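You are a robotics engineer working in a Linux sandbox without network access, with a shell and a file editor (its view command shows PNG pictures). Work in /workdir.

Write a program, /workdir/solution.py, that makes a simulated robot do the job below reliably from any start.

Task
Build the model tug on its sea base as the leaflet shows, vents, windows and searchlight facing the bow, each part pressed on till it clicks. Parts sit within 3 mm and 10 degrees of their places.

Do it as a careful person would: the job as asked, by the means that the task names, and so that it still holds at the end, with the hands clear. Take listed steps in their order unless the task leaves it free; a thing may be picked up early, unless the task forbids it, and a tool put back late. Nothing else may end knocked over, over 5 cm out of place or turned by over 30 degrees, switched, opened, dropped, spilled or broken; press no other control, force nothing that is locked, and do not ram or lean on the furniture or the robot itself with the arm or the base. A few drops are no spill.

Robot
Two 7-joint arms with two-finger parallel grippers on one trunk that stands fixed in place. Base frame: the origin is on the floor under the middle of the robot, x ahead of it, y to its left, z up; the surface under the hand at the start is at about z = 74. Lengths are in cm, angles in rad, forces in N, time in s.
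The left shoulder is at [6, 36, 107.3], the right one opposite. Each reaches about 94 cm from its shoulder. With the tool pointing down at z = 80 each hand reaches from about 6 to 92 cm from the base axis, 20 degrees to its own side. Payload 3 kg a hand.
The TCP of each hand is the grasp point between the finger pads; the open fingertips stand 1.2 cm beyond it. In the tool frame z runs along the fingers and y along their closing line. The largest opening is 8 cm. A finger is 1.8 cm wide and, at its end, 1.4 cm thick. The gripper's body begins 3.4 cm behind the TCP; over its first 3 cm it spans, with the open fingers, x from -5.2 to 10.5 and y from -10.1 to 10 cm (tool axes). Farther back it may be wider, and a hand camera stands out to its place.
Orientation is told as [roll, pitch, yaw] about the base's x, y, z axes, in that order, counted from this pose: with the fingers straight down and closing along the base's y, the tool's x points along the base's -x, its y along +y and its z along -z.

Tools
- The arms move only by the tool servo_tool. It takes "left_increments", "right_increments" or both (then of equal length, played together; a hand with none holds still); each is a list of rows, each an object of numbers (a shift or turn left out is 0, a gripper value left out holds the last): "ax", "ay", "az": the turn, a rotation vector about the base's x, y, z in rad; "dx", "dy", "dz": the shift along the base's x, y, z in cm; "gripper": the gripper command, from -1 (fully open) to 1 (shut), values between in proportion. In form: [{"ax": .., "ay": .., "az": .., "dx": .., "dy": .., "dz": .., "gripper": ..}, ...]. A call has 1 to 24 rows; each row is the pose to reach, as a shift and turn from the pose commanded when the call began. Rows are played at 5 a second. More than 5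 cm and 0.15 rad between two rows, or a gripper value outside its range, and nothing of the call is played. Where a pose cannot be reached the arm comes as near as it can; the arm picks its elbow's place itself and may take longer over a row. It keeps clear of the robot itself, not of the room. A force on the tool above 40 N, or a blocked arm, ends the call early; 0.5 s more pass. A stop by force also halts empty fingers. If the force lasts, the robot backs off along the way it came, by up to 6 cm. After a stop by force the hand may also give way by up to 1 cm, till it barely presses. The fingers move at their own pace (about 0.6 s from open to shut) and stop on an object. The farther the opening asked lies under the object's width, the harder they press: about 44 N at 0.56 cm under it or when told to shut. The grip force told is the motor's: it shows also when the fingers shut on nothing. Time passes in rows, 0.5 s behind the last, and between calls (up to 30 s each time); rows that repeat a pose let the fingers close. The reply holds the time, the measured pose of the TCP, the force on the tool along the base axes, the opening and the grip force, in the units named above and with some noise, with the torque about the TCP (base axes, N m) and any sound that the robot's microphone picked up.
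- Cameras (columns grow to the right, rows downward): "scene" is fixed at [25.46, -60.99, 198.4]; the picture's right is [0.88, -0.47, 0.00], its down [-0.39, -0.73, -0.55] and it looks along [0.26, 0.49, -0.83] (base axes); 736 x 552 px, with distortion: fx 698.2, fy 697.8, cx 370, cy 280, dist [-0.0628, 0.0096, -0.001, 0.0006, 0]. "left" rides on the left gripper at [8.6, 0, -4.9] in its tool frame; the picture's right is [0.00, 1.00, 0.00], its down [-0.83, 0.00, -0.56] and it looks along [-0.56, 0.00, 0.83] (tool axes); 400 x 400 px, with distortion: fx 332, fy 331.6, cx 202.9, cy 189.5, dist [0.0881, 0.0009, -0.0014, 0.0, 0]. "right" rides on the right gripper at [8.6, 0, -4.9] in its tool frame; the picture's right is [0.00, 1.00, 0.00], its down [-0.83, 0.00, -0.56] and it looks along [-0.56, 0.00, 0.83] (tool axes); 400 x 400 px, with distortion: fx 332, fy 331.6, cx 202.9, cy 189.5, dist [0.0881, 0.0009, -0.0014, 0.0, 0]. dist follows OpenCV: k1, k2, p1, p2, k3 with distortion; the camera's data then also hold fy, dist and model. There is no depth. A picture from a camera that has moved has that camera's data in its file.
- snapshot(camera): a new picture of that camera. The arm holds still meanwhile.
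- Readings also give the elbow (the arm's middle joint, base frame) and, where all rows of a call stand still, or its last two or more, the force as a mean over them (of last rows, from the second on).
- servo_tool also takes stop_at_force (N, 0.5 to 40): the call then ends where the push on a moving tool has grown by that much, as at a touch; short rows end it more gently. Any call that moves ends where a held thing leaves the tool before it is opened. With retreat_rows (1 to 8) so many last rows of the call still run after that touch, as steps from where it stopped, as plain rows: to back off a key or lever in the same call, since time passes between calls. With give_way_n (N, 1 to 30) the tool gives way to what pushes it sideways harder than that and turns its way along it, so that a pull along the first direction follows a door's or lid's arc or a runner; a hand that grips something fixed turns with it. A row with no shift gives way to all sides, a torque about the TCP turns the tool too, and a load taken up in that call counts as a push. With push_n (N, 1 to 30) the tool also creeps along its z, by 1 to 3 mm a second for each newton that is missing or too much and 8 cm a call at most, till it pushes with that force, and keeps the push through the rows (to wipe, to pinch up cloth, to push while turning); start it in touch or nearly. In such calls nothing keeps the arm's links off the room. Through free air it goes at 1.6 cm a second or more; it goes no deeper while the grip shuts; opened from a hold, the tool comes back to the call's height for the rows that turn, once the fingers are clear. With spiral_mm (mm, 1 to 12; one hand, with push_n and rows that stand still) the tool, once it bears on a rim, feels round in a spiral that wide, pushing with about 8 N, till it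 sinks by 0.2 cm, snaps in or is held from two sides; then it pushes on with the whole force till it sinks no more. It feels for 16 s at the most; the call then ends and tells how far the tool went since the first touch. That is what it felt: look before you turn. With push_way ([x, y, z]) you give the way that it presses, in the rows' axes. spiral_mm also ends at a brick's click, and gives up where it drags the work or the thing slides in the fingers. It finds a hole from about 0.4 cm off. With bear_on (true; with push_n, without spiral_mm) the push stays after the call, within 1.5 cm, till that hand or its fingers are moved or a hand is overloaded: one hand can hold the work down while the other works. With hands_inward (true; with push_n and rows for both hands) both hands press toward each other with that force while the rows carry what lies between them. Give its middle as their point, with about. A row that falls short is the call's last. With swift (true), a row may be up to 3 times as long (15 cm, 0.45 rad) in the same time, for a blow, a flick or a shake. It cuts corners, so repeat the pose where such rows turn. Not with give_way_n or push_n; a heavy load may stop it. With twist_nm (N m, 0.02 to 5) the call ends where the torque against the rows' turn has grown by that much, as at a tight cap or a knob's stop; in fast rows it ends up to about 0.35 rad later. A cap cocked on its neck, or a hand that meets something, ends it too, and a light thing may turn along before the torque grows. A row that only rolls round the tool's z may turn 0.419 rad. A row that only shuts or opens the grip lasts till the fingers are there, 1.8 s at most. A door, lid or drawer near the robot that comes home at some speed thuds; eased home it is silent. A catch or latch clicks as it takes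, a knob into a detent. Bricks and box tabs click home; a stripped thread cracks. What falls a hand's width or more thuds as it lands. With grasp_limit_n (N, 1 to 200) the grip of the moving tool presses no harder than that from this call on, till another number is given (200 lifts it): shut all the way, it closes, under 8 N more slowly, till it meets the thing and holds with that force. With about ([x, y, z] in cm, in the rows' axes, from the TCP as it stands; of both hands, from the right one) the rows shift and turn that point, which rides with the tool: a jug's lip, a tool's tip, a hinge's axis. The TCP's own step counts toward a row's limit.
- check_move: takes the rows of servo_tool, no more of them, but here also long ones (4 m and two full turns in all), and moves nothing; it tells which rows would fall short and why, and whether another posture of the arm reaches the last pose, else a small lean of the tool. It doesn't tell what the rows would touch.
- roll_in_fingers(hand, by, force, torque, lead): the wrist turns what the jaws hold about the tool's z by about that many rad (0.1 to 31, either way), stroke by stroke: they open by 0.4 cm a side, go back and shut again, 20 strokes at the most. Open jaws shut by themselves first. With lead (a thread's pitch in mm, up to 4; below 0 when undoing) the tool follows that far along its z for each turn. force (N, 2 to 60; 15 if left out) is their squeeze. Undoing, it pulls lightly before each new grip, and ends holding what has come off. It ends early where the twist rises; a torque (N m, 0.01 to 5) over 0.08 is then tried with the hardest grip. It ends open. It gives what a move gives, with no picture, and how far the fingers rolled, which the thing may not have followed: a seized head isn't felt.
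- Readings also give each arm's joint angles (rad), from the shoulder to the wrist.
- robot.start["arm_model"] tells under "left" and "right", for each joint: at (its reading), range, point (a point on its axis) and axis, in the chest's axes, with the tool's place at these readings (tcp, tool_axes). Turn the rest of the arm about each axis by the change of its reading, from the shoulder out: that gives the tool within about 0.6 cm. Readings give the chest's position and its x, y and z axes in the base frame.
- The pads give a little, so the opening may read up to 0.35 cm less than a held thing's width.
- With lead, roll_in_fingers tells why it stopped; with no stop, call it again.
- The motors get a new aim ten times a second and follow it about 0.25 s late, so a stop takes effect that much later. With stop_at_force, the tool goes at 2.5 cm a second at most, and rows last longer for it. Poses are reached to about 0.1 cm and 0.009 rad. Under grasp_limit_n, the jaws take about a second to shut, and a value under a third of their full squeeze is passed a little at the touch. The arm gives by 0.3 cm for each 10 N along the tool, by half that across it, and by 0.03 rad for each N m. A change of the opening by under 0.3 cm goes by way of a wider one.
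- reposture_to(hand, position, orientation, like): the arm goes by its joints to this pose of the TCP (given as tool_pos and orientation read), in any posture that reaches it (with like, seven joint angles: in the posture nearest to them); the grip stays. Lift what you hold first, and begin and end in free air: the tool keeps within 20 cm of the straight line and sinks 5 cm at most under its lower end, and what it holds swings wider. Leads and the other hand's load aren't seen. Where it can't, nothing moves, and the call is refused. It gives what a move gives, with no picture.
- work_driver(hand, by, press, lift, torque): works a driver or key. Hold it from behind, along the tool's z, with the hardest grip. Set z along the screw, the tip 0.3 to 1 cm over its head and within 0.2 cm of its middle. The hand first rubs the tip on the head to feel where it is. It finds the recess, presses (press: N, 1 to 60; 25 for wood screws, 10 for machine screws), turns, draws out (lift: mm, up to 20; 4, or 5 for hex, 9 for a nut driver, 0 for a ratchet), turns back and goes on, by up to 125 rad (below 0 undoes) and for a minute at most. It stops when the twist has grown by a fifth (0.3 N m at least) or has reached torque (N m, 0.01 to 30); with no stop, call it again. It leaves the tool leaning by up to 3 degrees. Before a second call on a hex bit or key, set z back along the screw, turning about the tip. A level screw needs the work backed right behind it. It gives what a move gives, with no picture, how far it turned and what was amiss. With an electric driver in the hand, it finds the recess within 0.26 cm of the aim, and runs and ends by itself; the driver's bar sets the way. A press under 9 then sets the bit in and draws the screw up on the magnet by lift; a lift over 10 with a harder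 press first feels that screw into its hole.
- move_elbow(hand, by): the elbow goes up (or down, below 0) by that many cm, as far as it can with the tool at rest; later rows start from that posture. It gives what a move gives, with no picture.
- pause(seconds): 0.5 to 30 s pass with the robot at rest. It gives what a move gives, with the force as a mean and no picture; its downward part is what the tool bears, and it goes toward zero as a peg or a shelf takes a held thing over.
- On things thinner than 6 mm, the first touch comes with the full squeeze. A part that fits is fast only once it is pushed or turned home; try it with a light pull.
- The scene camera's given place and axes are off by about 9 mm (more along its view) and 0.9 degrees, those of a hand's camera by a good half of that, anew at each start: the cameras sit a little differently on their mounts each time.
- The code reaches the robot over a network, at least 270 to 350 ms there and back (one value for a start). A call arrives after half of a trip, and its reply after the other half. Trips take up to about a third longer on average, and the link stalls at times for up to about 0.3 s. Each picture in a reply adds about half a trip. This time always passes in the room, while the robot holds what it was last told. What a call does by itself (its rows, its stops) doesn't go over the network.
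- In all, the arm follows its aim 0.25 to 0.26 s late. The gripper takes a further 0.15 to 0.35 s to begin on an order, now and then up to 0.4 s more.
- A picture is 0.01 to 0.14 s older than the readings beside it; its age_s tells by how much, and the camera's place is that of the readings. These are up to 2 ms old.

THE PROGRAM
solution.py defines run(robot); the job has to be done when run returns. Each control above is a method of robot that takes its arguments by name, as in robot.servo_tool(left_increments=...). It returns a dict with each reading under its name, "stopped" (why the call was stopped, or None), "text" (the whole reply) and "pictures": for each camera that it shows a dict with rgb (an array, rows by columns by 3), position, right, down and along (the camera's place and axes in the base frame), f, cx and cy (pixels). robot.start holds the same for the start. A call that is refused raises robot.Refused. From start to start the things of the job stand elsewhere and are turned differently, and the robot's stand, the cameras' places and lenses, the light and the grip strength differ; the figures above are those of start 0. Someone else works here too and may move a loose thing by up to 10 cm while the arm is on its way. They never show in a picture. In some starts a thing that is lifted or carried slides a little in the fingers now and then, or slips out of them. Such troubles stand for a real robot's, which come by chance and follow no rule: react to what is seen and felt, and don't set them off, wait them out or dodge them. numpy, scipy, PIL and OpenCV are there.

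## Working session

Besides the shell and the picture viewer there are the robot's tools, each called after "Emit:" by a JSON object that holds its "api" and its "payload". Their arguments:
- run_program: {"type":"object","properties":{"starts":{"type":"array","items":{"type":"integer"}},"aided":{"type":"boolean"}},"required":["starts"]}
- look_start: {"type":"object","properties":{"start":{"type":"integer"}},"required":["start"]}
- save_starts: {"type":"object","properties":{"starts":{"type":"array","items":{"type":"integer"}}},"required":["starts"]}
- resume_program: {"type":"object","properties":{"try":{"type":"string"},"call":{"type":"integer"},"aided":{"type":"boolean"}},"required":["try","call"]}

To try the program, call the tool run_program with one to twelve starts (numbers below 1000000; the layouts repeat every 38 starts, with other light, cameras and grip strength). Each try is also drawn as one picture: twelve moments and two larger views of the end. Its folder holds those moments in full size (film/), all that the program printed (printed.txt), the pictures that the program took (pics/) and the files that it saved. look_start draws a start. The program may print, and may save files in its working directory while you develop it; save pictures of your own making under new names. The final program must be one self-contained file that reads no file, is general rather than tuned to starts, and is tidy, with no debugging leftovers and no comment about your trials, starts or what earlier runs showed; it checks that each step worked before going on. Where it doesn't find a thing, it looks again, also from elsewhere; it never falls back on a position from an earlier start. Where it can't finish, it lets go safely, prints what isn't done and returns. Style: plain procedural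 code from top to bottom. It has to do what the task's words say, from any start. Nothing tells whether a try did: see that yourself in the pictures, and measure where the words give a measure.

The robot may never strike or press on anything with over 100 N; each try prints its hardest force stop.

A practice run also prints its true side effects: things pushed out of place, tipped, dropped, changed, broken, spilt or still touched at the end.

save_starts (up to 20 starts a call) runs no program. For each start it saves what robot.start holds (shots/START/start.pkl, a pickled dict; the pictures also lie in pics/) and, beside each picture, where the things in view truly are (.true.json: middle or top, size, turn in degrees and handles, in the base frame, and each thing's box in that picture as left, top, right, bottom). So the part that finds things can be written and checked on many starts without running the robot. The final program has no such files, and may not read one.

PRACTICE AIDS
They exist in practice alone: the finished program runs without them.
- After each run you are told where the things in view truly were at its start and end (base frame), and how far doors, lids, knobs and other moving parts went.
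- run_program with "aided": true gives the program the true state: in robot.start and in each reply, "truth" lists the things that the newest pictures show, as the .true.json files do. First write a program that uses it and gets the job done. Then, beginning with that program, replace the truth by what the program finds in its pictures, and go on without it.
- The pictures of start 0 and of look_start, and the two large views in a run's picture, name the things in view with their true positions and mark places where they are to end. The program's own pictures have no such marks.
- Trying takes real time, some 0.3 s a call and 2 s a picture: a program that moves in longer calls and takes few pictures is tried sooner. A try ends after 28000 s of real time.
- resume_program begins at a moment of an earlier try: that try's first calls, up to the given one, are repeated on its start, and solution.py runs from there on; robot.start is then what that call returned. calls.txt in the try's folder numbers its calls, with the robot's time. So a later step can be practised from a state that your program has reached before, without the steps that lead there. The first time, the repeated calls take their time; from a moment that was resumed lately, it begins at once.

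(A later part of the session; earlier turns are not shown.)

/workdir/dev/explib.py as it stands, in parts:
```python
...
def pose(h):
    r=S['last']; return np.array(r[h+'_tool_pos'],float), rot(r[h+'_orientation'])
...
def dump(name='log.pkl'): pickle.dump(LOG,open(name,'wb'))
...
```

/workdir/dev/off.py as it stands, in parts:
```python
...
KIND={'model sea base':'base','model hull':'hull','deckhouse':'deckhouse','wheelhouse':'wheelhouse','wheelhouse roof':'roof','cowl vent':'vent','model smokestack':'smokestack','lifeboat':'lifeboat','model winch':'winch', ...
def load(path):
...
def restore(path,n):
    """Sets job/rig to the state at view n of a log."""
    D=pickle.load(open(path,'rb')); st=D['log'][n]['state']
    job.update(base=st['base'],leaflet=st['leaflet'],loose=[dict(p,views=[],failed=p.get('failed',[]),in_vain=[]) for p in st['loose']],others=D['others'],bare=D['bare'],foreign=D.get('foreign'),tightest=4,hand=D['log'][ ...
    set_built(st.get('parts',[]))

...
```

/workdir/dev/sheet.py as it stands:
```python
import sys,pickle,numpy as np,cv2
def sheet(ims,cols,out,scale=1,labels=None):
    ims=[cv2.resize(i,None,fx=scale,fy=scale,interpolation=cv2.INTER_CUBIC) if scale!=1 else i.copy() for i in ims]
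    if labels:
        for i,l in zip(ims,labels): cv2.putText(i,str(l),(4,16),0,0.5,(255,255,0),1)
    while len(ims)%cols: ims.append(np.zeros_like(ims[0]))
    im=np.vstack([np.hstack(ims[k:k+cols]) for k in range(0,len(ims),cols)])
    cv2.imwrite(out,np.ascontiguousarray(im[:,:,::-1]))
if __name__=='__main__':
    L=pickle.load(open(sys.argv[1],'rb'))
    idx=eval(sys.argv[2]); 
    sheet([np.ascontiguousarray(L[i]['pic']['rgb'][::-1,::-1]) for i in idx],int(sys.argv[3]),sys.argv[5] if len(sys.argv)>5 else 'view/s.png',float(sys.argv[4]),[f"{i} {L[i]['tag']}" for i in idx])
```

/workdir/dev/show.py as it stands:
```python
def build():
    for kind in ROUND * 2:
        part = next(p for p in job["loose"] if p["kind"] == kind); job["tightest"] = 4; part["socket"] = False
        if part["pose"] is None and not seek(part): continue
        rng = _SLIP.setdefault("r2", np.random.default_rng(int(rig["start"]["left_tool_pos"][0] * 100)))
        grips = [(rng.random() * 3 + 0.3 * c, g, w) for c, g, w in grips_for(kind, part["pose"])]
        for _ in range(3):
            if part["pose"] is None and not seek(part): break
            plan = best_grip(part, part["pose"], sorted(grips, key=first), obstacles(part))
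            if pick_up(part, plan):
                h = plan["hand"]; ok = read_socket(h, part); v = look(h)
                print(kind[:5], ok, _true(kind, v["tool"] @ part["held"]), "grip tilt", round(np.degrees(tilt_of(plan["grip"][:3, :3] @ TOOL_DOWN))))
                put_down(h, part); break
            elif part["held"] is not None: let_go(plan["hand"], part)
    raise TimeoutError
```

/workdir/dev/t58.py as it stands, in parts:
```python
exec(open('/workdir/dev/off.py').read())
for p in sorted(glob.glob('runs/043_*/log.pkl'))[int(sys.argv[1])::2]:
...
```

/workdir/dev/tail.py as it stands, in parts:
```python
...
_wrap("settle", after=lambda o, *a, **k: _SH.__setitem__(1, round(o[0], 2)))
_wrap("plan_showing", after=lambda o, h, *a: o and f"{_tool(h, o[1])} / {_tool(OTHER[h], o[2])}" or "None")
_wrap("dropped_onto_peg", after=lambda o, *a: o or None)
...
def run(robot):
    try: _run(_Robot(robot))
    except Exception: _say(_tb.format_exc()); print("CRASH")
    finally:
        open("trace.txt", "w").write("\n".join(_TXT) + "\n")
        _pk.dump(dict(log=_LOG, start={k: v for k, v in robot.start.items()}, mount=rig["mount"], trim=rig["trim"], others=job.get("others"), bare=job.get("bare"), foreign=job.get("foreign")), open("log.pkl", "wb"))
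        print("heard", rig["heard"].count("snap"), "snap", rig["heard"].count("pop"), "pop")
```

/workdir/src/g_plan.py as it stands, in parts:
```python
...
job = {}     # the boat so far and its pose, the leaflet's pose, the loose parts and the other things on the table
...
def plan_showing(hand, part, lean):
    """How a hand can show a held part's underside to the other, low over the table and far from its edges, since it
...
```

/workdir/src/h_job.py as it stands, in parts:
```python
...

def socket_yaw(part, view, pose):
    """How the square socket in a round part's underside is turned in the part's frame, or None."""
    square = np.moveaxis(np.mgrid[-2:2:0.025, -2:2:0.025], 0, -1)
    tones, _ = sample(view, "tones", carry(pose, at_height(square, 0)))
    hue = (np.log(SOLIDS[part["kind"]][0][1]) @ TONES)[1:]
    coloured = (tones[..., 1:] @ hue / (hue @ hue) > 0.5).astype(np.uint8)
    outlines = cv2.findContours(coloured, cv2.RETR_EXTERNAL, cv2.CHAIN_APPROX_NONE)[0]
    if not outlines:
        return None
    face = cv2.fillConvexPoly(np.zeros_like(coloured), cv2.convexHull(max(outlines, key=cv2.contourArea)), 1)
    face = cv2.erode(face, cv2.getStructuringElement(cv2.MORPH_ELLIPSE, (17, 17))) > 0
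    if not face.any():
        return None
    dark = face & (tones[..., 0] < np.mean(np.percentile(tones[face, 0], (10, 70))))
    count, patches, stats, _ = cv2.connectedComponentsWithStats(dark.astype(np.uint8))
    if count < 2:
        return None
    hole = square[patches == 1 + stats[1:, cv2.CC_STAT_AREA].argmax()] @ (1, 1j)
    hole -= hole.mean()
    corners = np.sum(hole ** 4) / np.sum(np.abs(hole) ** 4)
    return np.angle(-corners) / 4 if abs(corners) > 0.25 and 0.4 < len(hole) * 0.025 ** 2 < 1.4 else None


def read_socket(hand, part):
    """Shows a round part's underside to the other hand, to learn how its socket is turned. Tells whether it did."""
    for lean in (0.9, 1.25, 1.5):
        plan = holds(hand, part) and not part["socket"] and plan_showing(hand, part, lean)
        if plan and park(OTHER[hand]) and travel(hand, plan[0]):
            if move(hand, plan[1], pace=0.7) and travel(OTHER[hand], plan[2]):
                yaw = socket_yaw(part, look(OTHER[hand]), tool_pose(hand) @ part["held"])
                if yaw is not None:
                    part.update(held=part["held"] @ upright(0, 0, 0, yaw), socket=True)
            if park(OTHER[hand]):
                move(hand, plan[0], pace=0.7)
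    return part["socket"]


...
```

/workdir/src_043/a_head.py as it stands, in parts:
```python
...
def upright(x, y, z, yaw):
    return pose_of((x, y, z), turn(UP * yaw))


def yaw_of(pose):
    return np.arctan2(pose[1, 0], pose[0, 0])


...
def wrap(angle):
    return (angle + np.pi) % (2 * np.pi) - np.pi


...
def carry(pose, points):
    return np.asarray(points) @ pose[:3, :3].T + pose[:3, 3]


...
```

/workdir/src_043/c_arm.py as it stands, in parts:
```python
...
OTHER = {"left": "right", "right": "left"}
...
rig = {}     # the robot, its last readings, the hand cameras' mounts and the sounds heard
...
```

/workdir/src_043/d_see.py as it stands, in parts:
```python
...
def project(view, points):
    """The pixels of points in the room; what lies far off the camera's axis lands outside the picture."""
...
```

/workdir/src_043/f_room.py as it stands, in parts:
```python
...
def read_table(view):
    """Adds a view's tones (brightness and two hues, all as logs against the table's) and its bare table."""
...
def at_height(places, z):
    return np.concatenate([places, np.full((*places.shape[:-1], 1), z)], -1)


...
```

Emit:
{"api": "run_program", "payload": {"starts": [76,77,78,79,80,81], "aided": true}}

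```text
start 76: the program ran to its end; ended at 579 s after 209 calls; force stops 0; side effects: none; picture: runs/044_start76/film.png
truly, at the start (base frame, cm): model sea base middle [59.3, 6.7, 75.6], turned -13.0 degrees; model hull middle [82.4, 12.9, 76.0], turned -93.0 degrees; deckhouse middle [70.9, 30.2, 75.5], turned -115.0 degrees; wheelhouse middle [52.8, 26.0, 75.5], turned 103.0 degrees; wheelhouse roof middle [58.8, 38.4, 75.1], turned -99.0 degrees; cowl vent middle [83.3, -20.6, 75.9], turned 55.0 degrees; cowl vent middle [42.4, -17.0, 75.9], turned -164.0 degrees; model smokestack middle [88.4, -25.1, 76.9], turned -112.0 degrees; lifeboat middle [75.5, -17.0, 74.6], turned -104.0 degrees; model winch middle [66.3, -15.8, 75.0], turned 32.0 degrees; model mast middle [71.3, -10.1, 78.8], turned -147.0 degrees; model buoy middle [90.8, 40.2, 75.9], turned -47.0 degrees; pointer knob middle [61.2, -35.0, 75.0], turned -55.0 degrees; small green-based valve middle [69.1, -34.1, 77.5], turned -110.0 degrees; black-based power valve middle [75.1, -34.1, 79.6], turned -125.0 degrees; pointer knob middle [61.2, -41.6, 75.0], turned -115.0 degrees
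truly, at the end (base frame, cm): model sea base middle [59.3, 6.7, 75.6], turned -13.0 degrees; model hull middle [82.4, 12.9, 76.0], turned -93.0 degrees; deckhouse middle [70.9, 30.2, 75.5], turned -115.0 degrees; wheelhouse middle [52.8, 26.0, 75.5], turned 103.0 degrees; wheelhouse roof middle [58.8, 38.4, 75.1], turned -99.0 degrees; cowl vent middle [83.3, -20.6, 75.9], turned 55.0 degrees; cowl vent middle [42.4, -17.0, 75.9], turned -164.0 degrees; model smokestack middle [53.2, -10.1, 76.9], turned 90.0 degrees; lifeboat middle [75.5, -17.0, 74.6], turned -104.0 degrees; model winch middle [66.3, -15.8, 75.0], turned 32.0 degrees; model mast middle [71.3, -10.1, 78.8], turned -147.0 degrees; model buoy middle [55.6, -21.9, 75.9], turned 176.0 degrees; small green-based valve middle [69.1, -34.1, 77.5], turned -110.0 degrees; small green-based valve middle [69.1, -40.5, 77.5], turned -60.0 degrees; black-based power valve middle [75.1, -34.1, 79.6], turned -125.0 degrees; drilled wooden block middle [75.6, -40.5, 75.2], turned -90.0 degrees
smoke True | err [ 0.02 -0.09 -0.06] y-0.8 tilt 0 grip tilt 32
buoy True | err [-0.02 -0.01 -0.01] y2.6 tilt 0 grip tilt 42
smoke True | err [-0.01 -0.03  0.04] y-0.2 tilt 0 grip tilt 0
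buoy True | err [-0.02 -0.01  0.03] y3.6 tilt 0 grip tilt 0
CRASH
heard 0 snap 0 pop

start 77: the program ran to its end; ended at 507 s after 184 calls; force stops 0; side effects: none; picture: runs/044_start77/film.png
truly, at the start (base frame, cm): model sea base middle [49.2, -11.6, 75.6], turned -89.0 degrees; model hull middle [77.0, -5.6, 76.0], turned -93.0 degrees; deckhouse middle [49.4, 15.5, 75.5], turned -42.0 degrees; wheelhouse middle [70.0, -5.1, 75.5], turned -87.0 degrees; wheelhouse roof middle [63.7, 5.7, 75.1], turned 79.0 degrees; cowl vent middle [71.9, -41.6, 75.9], turned 99.0 degrees; cowl vent middle [60.7, -23.2, 75.9], turned 66.0 degrees; model smokestack middle [61.6, -39.0, 76.9], turned -169.0 degrees; lifeboat middle [79.3, -31.9, 74.6], turned -75.0 degrees; model winch middle [75.6, -24.8, 75.0], turned -165.0 degrees; model mast middle [61.9, -10.7, 78.8], turned -45.0 degrees; model buoy middle [64.0, 26.7, 75.9], turned -98.0 degrees; pointer knob middle [56.2, -50.0, 75.0], turned -55.0 degrees; small green-based valve middle [64.1, -49.1, 77.5], turned -110.0 degrees; black-based power valve middle [70.1, -49.1, 79.6], turned -125.0 degrees; pointer knob middle [56.2, -56.6, 75.0], turned -115.0 degrees
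truly, at the end (base frame, cm): model sea base middle [49.2, -11.6, 75.6], turned -89.0 degrees; model hull middle [77.0, -5.6, 76.0], turned -93.0 degrees; deckhouse middle [49.4, 15.5, 75.5], turned -42.0 degrees; wheelhouse middle [70.0, -5.1, 75.5], turned -87.0 degrees; wheelhouse roof middle [63.7, 5.7, 75.1], turned 79.0 degrees; cowl vent middle [71.9, -41.6, 75.9], turned 99.0 degrees; cowl vent middle [60.7, -23.2, 75.9], turned 66.0 degrees; model smokestack middle [62.9, -34.1, 76.9], turned -91.0 degrees; lifeboat middle [79.3, -31.9, 74.6], turned -75.0 degrees; model winch middle [75.6, -24.8, 75.0], turned -165.0 degrees; model mast middle [61.9, -10.7, 78.8], turned -45.0 degrees; model buoy middle [62.6, 18.9, 75.9], turned -180.0 degrees; pointer knob middle [56.2, -50.0, 75.0], turned -55.0 degrees; pointer knob middle [56.2, -56.6, 75.0], turned -115.0 degrees; small green-based valve middle [64.1, -49.1, 77.5], turned -110.0 degrees; small green-based valve middle [64.1, -55.5, 77.5], turned -60.0 degrees
smoke True | err [ 0.11 -0.12  0.04] y-0.6 tilt 0 grip tilt 11
buoy True | err [0.18 0.15 0.11] y-2.8 tilt 1 grip tilt 11
smoke True | err [ 0.08 -0.1   0.07] y0.6 tilt 0 grip tilt 0
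buoy True | err [ 0.04  0.08 -0.  ] y-0.4 tilt 0 grip tilt 0
CRASH
heard 0 snap 0 pop

start 78: the program ran to its end; ended at 494 s after 183 calls; force stops 0; side effects: none; picture: runs/044_start78/film.png
truly, at the start (base frame, cm): model sea base middle [62.2, -2.0, 75.6], turned -90.0 degrees; model hull middle [76.3, 4.1, 76.0], turned -79.0 degrees; deckhouse middle [62.9, 26.2, 75.5], turned -101.0 degrees; wheelhouse middle [51.2, 28.4, 75.5], turned 118.0 degrees; wheelhouse roof middle [47.1, -7.0, 75.1], turned -138.0 degrees; cowl vent middle [68.2, -35.3, 75.9], turned 99.0 degrees; cowl vent middle [52.2, -13.1, 75.9], turned -91.0 degrees; model smokestack middle [77.8, -22.9, 76.9], turned 17.0 degrees; lifeboat middle [73.5, -35.5, 74.6], turned 173.0 degrees; model winch middle [75.8, -13.3, 75.0], turned -25.0 degrees; model mast middle [47.2, -36.8, 78.8], turned -73.0 degrees; model buoy middle [81.5, 27.8, 75.9], turned 0.0 degrees; small green-based valve middle [64.1, -44.1, 77.5], turned -110.0 degrees; pointer knob middle [56.2, -45.0, 75.0], turned -55.0 degrees; black-based power valve middle [70.1, -44.1, 79.6], turned -125.0 degrees; red speaker capsule middle [48.8, 45.0, 74.8], turned -90.0 degrees
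truly, at the end (base frame, cm): model sea base middle [62.2, -2.0, 75.6], turned -90.0 degrees; model hull middle [76.3, 4.1, 76.0], turned -79.0 degrees; deckhouse middle [62.9, 26.2, 75.5], turned -101.0 degrees; wheelhouse middle [51.2, 28.4, 75.5], turned 118.0 degrees; wheelhouse roof middle [47.1, -7.0, 75.1], turned -138.0 degrees; cowl vent middle [68.2, -35.3, 75.9], turned 99.0 degrees; cowl vent middle [52.2, -13.1, 75.9], turned -91.0 degrees; model smokestack middle [48.3, -24.2, 76.9], turned -61.0 degrees; lifeboat middle [73.5, -35.5, 74.6], turned 173.0 degrees; model winch middle [75.8, -13.3, 75.0], turned -25.0 degrees; model mast middle [47.2, -36.8, 78.8], turned -73.0 degrees; model buoy middle [48.2, 16.4, 75.9], turned 179.0 degrees; pointer knob middle [56.2, -45.0, 75.0], turned -55.0 degrees; pointer knob middle [56.2, -51.6, 75.0], turned -115.0 degrees; pilot lens middle [56.2, -57.8, 75.1], turned 90.0 degrees; small green-based valve middle [64.1, -44.1, 77.5], turned -110.0 degrees
smoke True | err [ 0.1  -0.1  -0.02] y0.2 tilt 0 grip tilt 11
buoy True | err [ 0.25  0.01 -0.1 ] y-1.8 tilt 0 grip tilt 11
smoke True | err [ 0.09 -0.1  -0.01] y0.7 tilt 1 grip tilt 11
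buoy True | err [ 0.1  -0.   -0.01] y0.1 tilt 0 grip tilt 11
CRASH
heard 0 snap 0 pop

start 79: the program ran to its end; ended at 498 s after 180 calls; force stops 0; side effects: none; picture: runs/044_start79/film.png
truly, at the start (base frame, cm): model sea base middle [66.9, -9.1, 75.6], turned -87.0 degrees; model hull middle [80.1, -14.1, 76.0], turned -90.0 degrees; deckhouse middle [84.7, 21.4, 75.5], turned -45.0 degrees; wheelhouse middle [53.8, 24.2, 75.5], turned 48.0 degrees; wheelhouse roof middle [53.0, -12.5, 75.1], turned 105.0 degrees; cowl vent middle [50.4, -5.0, 75.9], turned 163.0 degrees; cowl vent middle [54.2, -18.8, 75.9], turned 87.0 degrees; model smokestack middle [50.8, -36.0, 76.9], turned -127.0 degrees; lifeboat middle [88.8, -39.1, 74.6], turned -172.0 degrees; model winch middle [69.1, -40.9, 75.0], turned -77.0 degrees; model mast middle [59.6, -42.4, 78.8], turned -38.0 degrees; model buoy middle [77.9, 7.1, 75.9], turned -93.0 degrees; baffle ring middle [64.0, 36.0, 74.8], turned -90.0 degrees; ear pad middle [76.5, 36.5, 75.3], turned -90.0 degrees; pointer knob middle [61.2, -55.0, 75.0], turned -55.0 degrees
truly, at the end (base frame, cm): model sea base middle [66.9, -9.1, 75.6], turned -87.0 degrees; model hull middle [80.1, -14.1, 76.0], turned -90.0 degrees; deckhouse middle [84.7, 21.4, 75.5], turned -45.0 degrees; wheelhouse middle [53.8, 24.2, 75.5], turned 48.0 degrees; wheelhouse roof middle [53.0, -12.5, 75.1], turned 105.0 degrees; cowl vent middle [50.4, -5.0, 75.9], turned 163.0 degrees; cowl vent middle [54.2, -18.8, 75.9], turned 87.0 degrees; lifeboat middle [88.8, -39.1, 74.6], turned -172.0 degrees; model winch middle [69.1, -40.9, 75.0], turned -77.0 degrees; model mast middle [59.6, -42.4, 78.8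], turned -38.0 degrees; model buoy middle [63.0, 16.4, 75.9], turned -89.0 degrees; red speaker capsule middle [53.8, 35.0, 74.8], turned -90.0 degrees; ear pad middle [76.5, 36.5, 75.3], turned -90.0 degrees; bare headphone frame middle [70.1, 55.0, 75.3], turned -90.0 degrees; pointer knob middle [61.2, -55.0, 75.0], turned -55.0 degrees; pointer knob middle [61.2, -61.6, 75.0], turned -115.0 degrees
smoke True | err [-0.01 -0.02 -0.03] y0.3 tilt 1 grip tilt 22
buoy True | err [ 0.08 -0.11 -0.12] y-1.8 tilt 0 grip tilt 11
smoke True | err [ 0.05 -0.01 -0.03] y-0.5 tilt 0 grip tilt 0
buoy True | err [ 0.04 -0.1  -0.05] y0.5 tilt 0 grip tilt 0
CRASH
heard 0 snap 0 pop

start 80: the program ran to its end; ended at 463 s after 182 calls; force stops 0; side effects: none; picture: runs/044_start80/film.png
truly, at the start (base frame, cm): model sea base middle [53.9, -1.5, 75.6], turned -60.0 degrees; model hull middle [76.3, -2.8, 76.0], turned -90.0 degrees; deckhouse middle [63.2, 22.3, 75.5], turned -167.0 degrees; wheelhouse middle [45.9, 23.0, 75.5], turned -142.0 degrees; wheelhouse roof middle [54.3, 31.3, 75.1], turned 58.0 degrees; cowl vent middle [48.4, -30.6, 75.9], turned -16.0 degrees; cowl vent middle [59.7, -31.0, 75.9], turned 37.0 degrees; model smokestack middle [68.0, -24.0, 76.9], turned 97.0 degrees; lifeboat middle [55.9, -24.2, 74.6], turned 116.0 degrees; model winch middle [76.7, -28.1, 75.0], turned 146.0 degrees; model mast middle [91.5, -24.1, 78.8], turned 138.0 degrees; model buoy middle [80.9, 25.0, 75.9], turned 80.0 degrees; small green-based valve middle [64.1, -39.1, 77.5], turned -110.0 degrees; black-based power valve middle [70.1, -39.1, 79.6], turned -125.0 degrees; pointer knob middle [56.2, -40.0, 75.0], turned -55.0 degrees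; small green-based valve middle [64.1, -45.5, 77.5], turned -60.0 degrees
truly, at the end (base frame, cm): model sea base middle [53.9, -1.5, 75.6], turned -60.0 degrees; model hull middle [76.3, -2.8, 76.0], turned -90.0 degrees; deckhouse middle [63.2, 22.3, 75.5], turned -167.0 degrees; wheelhouse middle [45.9, 23.0, 75.5], turned -142.0 degrees; cowl vent middle [48.4, -30.6, 75.9], turned -16.0 degrees; cowl vent middle [59.7, -31.0, 75.9], turned 37.0 degrees; model smokestack middle [65.2, 11.7, 76.9], turned 93.0 degrees; lifeboat middle [55.9, -24.2, 74.6], turned 116.0 degrees; model winch middle [76.7, -28.1, 75.0], turned 146.0 degrees; model mast middle [91.5, -24.1, 78.8], turned 138.0 degrees; model buoy middle [67.6, 35.6, 75.9], turned -87.0 degrees; ear pad middle [71.5, 51.5, 75.3], turned -90.0 degrees; baffle ring middle [59.0, 51.0, 74.8], turned -90.0 degrees; pointer knob middle [56.2, -46.6, 75.0], turned -115.0 degrees; pointer knob middle [56.2, -40.0, 75.0], turned -55.0 degrees; pilot lens middle [56.2, -52.8, 75.1], turned 90.0 degrees
smoke True | err [ 0.03  0.14 -0.01] y-0.6 tilt 0 grip tilt 0
buoy True | err [-0.05 -0.01 -0.01] y-2.5 tilt 1 grip tilt 22
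smoke True | err [-0.03  0.01  0.03] y-3.2 tilt 0 grip tilt 0
buoy True | err [-0.05 -0.04 -0.02] y-0.7 tilt 0 grip tilt 0
CRASH
heard 0 snap 0 pop

start 81: the program ran to its end; ended at 552 s after 205 calls; force stops 0; side effects: none; picture: runs/044_start81/film.png
truly, at the start (base frame, cm): model sea base middle [55.3, 3.5, 75.6], turned 5.0 degrees; model hull middle [78.5, 4.1, 76.0], turned 98.0 degrees; deckhouse middle [81.2, 34.1, 75.5], turned -70.0 degrees; wheelhouse middle [55.1, 28.4, 75.5], turned 78.0 degrees; wheelhouse roof middle [67.4, 28.2, 75.1], turned 117.0 degrees; cowl vent middle [74.8, -24.9, 75.9], turned -32.0 degrees; cowl vent middle [66.3, -10.0, 75.9], turned -69.0 degrees; model smokestack middle [64.3, -16.7, 76.9], turned -9.0 degrees; lifeboat middle [66.6, 17.6, 74.6], turned 100.0 degrees; model winch middle [81.4, -21.3, 75.0], turned -145.0 degrees; model mast middle [86.3, -24.6, 78.8], turned 152.0 degrees; model buoy middle [73.9, 29.5, 75.9], turned 130.0 degrees; small green-based valve middle [69.1, -34.1, 77.5], turned -110.0 degrees; pointer knob middle [61.2, -35.0, 75.0], turned -55.0 degrees; black-based power valve middle [75.1, -34.1, 79.6], turned -125.0 degrees; small green-based valve middle [69.1, -40.5, 77.5], turned -60.0 degrees
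truly, at the end (base frame, cm): model sea base middle [55.3, 3.5, 75.6], turned 5.0 degrees; model hull middle [78.5, 4.1, 76.0], turned 98.0 degrees; deckhouse middle [81.2, 34.1, 75.5], turned -70.0 degrees; wheelhouse middle [55.1, 28.4, 75.5], turned 78.0 degrees; wheelhouse roof middle [67.4, 28.2, 75.1], turned 117.0 degrees; cowl vent middle [74.8, -24.9, 75.9], turned -32.0 degrees; cowl vent middle [66.3, -10.0, 75.9], turned -69.0 degrees; model smokestack middle [55.5, -15.1, 76.9], turned 88.0 degrees; lifeboat middle [66.6, 17.6, 74.6], turned 100.0 degrees; model winch middle [81.4, -21.3, 75.0], turned -145.0 degrees; model mast middle [86.3, -24.6, 78.8], turned 152.0 degrees; model buoy middle [48.2, 18.9, 75.9], turned 118.0 degrees; pointer knob middle [61.2, -41.6, 75.0], turned -115.0 degrees; pilot lens middle [61.2, -47.8, 75.1], turned 90.0 degrees; red speaker capsule middle [53.8, 55.0, 74.8], turned -90.0 degrees; pointer knob middle [61.2, -35.0, 75.0], turned -55.0 degrees
smoke True | err [ 0.2  -0.06 -0.  ] y1.2 tilt 0 grip tilt 0
buoy True | err [0.07 0.09 0.03] y3.8 tilt 0 grip tilt 0
smoke True | err [ 0.13  0.   -0.04] y2.2 tilt 2 grip tilt 0
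buoy True | err [0.01 0.1  0.04] y2.0 tilt 0 grip tilt 32
CRASH
heard 0 snap 0 pop
```

```bash
cd /workdir; grep -h "socket_yaw\|FAILED\|short" runs/044_*/trace.txt | grep -v "socket_yaw -> #[0-9]* -\?[0-9]" | cut -c1-200; cat > dev/t59.py <<'E'
exec(open('/workdir/dev/off.py').read())
ims=[]; cases=[]
for p in sorted(glob.glob('runs/044_*/log.pkl')):
    log,_=load(p)
    for k,v in enumerate(log):
        if v['tag']=='read_socket':
            restore(p,k); part=next(q for q in job['loose'] if q['held'] is not None); read_table(log[k-1]); [read_table(u) for u in log[:12]]; read_table(v)
            import re
            line=[l for l in open(p.replace('log.pkl','trace.txt')) if 'plan_showing' in l and int(l.split()[0])<=v['call']][-1]
            h=OTHER[v['hand']]; o=plan_showing(h,part,0.9); pose=o[1]@part['held']
            nxt=log[k+1]; t=next(t for t in nxt['truth'] if KIND.get(t['name'])==part['kind'])
            true=wrap(4*(np.radians(t['yaw'])-yaw_of(nxt['tool']@part['held'])))/4
            y=socket_yaw(part,v,pose); cases.append(dict(view={k:x for k,x in v.items() if k not in('state','truth')},pose=pose,part=part,true=true,trim=rig['trim'],mount=rig['mount']))
            square=np.moveaxis(np.mgrid[-2:2:0.025,-2:2:0.025],0,-1)
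            px=project(v,carry(pose@upright(0,0,0,true),at_height(square,0))).astype(np.float32)
            im=np.clip(cv2.remap(v['rgb'],px,None,cv2.INTER_CUBIC)*2.0,0,255).astype(np.uint8)
            cv2.putText(im,f"{np.degrees(wrap(4*(y-true))/4):.1f}" if y is not None else 'None',(2,14),0,0.5,(0,255,0)); ims.append(im)
pickle.dump(cases,open('dev/sockets.pkl','wb'))
cv2.imwrite('/tmp/s.png',np.vstack([np.hstack(ims[i:i+8]) for i in (0,8,16)])[...,::-1])
E
OPENBLAS_NUM_THREADS=1 python3 dev/t59.py
```

```text
174   459  move -> short left [48.18 18.92 75.4 ] y-150 l[0. 0.] at [48.11 18.8  75.27] y-150 l[-0. -0.] q [ 0.29  0.46  0.07  2.5  -0.16  0.18 -2.11]
```

View /tmp/s.png

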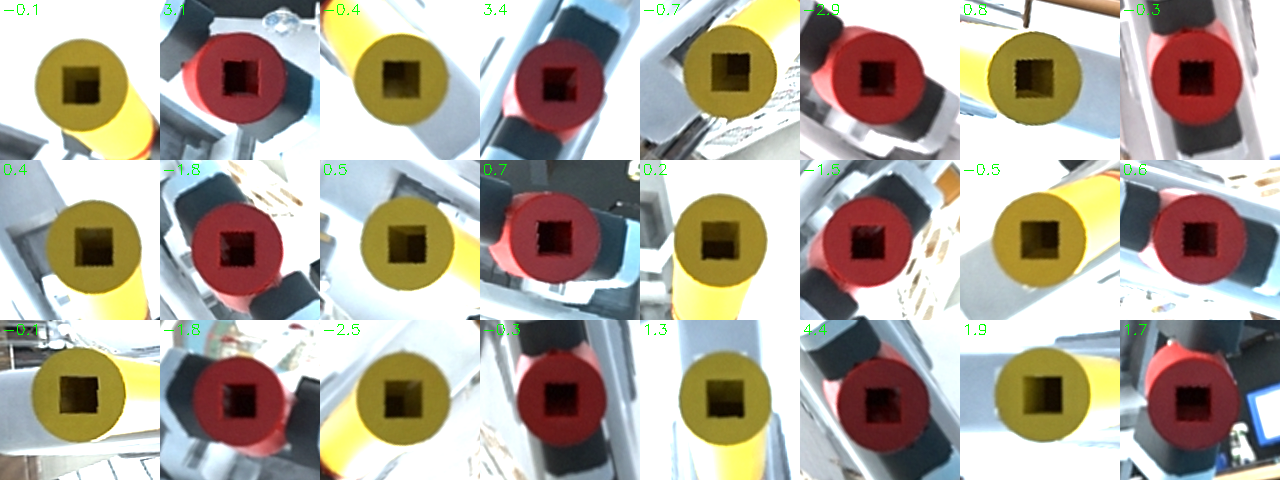

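```bash
cd /workdir && cat > dev/t60.py <<'E'
exec(open('/workdir/dev/off.py').read())
import inspect
src=open('src/h_job.py').read(); src=src[src.index('def socket_yaw'):src.index('def read_socket')]
C=pickle.load(open('dev/sockets.pkl','rb'))
old='np.mean(np.percentile(tones[face, 0], (10, 70)))'
for new in [old]+[f'np.median(tones[face, 0]) - {d}' for d in (0.12,0.17,0.22,0.28,0.35)]+[f'np.percentile(tones[face, 0], (10, 50)) @ ({a}, {1-a})' for a in (0.2,0.3)]:
    exec(src.replace(old,new)); e=[]
    for c in C:
        rig.update(trim=c['trim'],mount=c['mount']); y=socket_yaw(c['part'],c['view'],c['pose']); e.append(np.nan if y is None else np.degrees(wrap(4*(y-c['true']))/4))
    e=np.array(e); print(new[-24:],np.isnan(e).sum(),np.sqrt(np.nanmean(e**2)).round(2),np.nanmax(np.abs(e)).round(1))
E
python3 dev/t60.py
```

```text
nes[face, 0], (10, 70))) 0 1.77 4.4
n(tones[face, 0]) - 0.12 0 0.86 1.9
n(tones[face, 0]) - 0.17 0 1.06 2.2
n(tones[face, 0]) - 0.22 0 1.38 3.2
n(tones[face, 0]) - 0.28 0 1.22 2.6
n(tones[face, 0]) - 0.35 0 1.34 3.2
, (10, 50)) @ (0.2, 0.8) 0 1.22 2.6
, (10, 50)) @ (0.3, 0.7) 0 1.28 2.4
```

```bash
cd /workdir && wc -l src/*.py && grep -n "percentile(tones" -B25 -A25 src/h_job.py
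```

```text
  162 src/a_head.py
  128 src/b_parts.py
  118 src/c_arm.py
   54 src/d_see.py
  122 src/e_fit.py
  277 src/f_room.py
  368 src/g_plan.py
  638 src/h_job.py
 1867 total
314-    hand, tool, way = plan
315-    if not (get_ready(hand) and travel(hand, shifted(tool, 3 * UP), 0)):
316-        return False
317-    move(hand, shifted(tool, 0.3 * UP), pace=0.08, stop_at_force=2)
318-    push_down(hand, 2)
319-    rows = rows_from(np.eye(4), [pose_of(share * way) for share in np.linspace(0.05, 1, 20)])
320-    servo(hand, rows, push_n=6 if part["kind"] in LONG else 2, push_way=[0, 0, -1])
321-    part.update(pose=None, last=tool_pose(hand)[:3, 3], failed=[], drags=part["drags"] + 1)
322-    move(hand, shifted(tool_pose(hand), 4 * UP), pace=0.3)
323-    return True
324-
325-
326-def socket_yaw(part, view, pose):
327-    """How the square socket in a round part's underside is turned in the part's frame, or None."""
328-    square = np.moveaxis(np.mgrid[-2:2:0.025, -2:2:0.025], 0, -1)
329-    tones, _ = sample(view, "tones", carry(pose, at_height(square, 0)))
330-    hue = (np.log(SOLIDS[part["kind"]][0][1]) @ TONES)[1:]
331-    coloured = (tones[..., 1:] @ hue / (hue @ hue) > 0.5).astype(np.uint8)
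332-    outlines = cv2.findContours(coloured, cv2.RETR_EXTERNAL, cv2.CHAIN_APPROX_NONE)[0]
333-    if not outlines:
334-        return None
335-    face = cv2.fillConvexPoly(np.zeros_like(coloured), cv2.convexHull(max(outlines, key=cv2.contourArea)), 1)
336-    face = cv2.erode(face, cv2.getStructuringElement(cv2.MORPH_ELLIPSE, (17, 17))) > 0
337-    if not face.any():
338-        return None
339:    dark = face & (tones[..., 0] < np.mean(np.percentile(tones[face, 0], (10, 70))))
340-    count, patches, stats, _ = cv2.connectedComponentsWithStats(dark.astype(np.uint8))
341-    if count < 2:
342-        return None
343-    hole = square[patches == 1 + stats[1:, cv2.CC_STAT_AREA].argmax()] @ (1, 1j)
344-    hole -= hole.mean()
345-    corners = np.sum(hole ** 4) / np.sum(np.abs(hole) ** 4)
346-    return np.angle(-corners) / 4 if abs(corners) > 0.25 and 0.4 < len(hole) * 0.025 ** 2 < 1.4 else None
347-
348-
349-def read_socket(hand, part):
350-    """Shows a round part's underside to the other hand, to learn how its socket is turned. Tells whether it did."""
351-    for lean in (0.9, 1.25, 1.5):
352-        plan = holds(hand, part) and not part["socket"] and plan_showing(hand, part, lean)
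353-        if plan and park(OTHER[hand]) and travel(hand, plan[0]):
354-            if move(hand, plan[1], pace=0.7) and travel(OTHER[hand], plan[2]):
355-                yaw = socket_yaw(part, look(OTHER[hand]), tool_pose(hand) @ part["held"])
356-                if yaw is not None:
357-                    part.update(held=part["held"] @ upright(0, 0, 0, yaw), socket=True)
358-            if park(OTHER[hand]):
359-                move(hand, plan[0], pace=0.7)
360-    return part["socket"]
361-
362-
363-def push_down(hand, force):
364-    """Pushes straight down, giving way to the sides, till something clicks or the tool sinks no more."""
```

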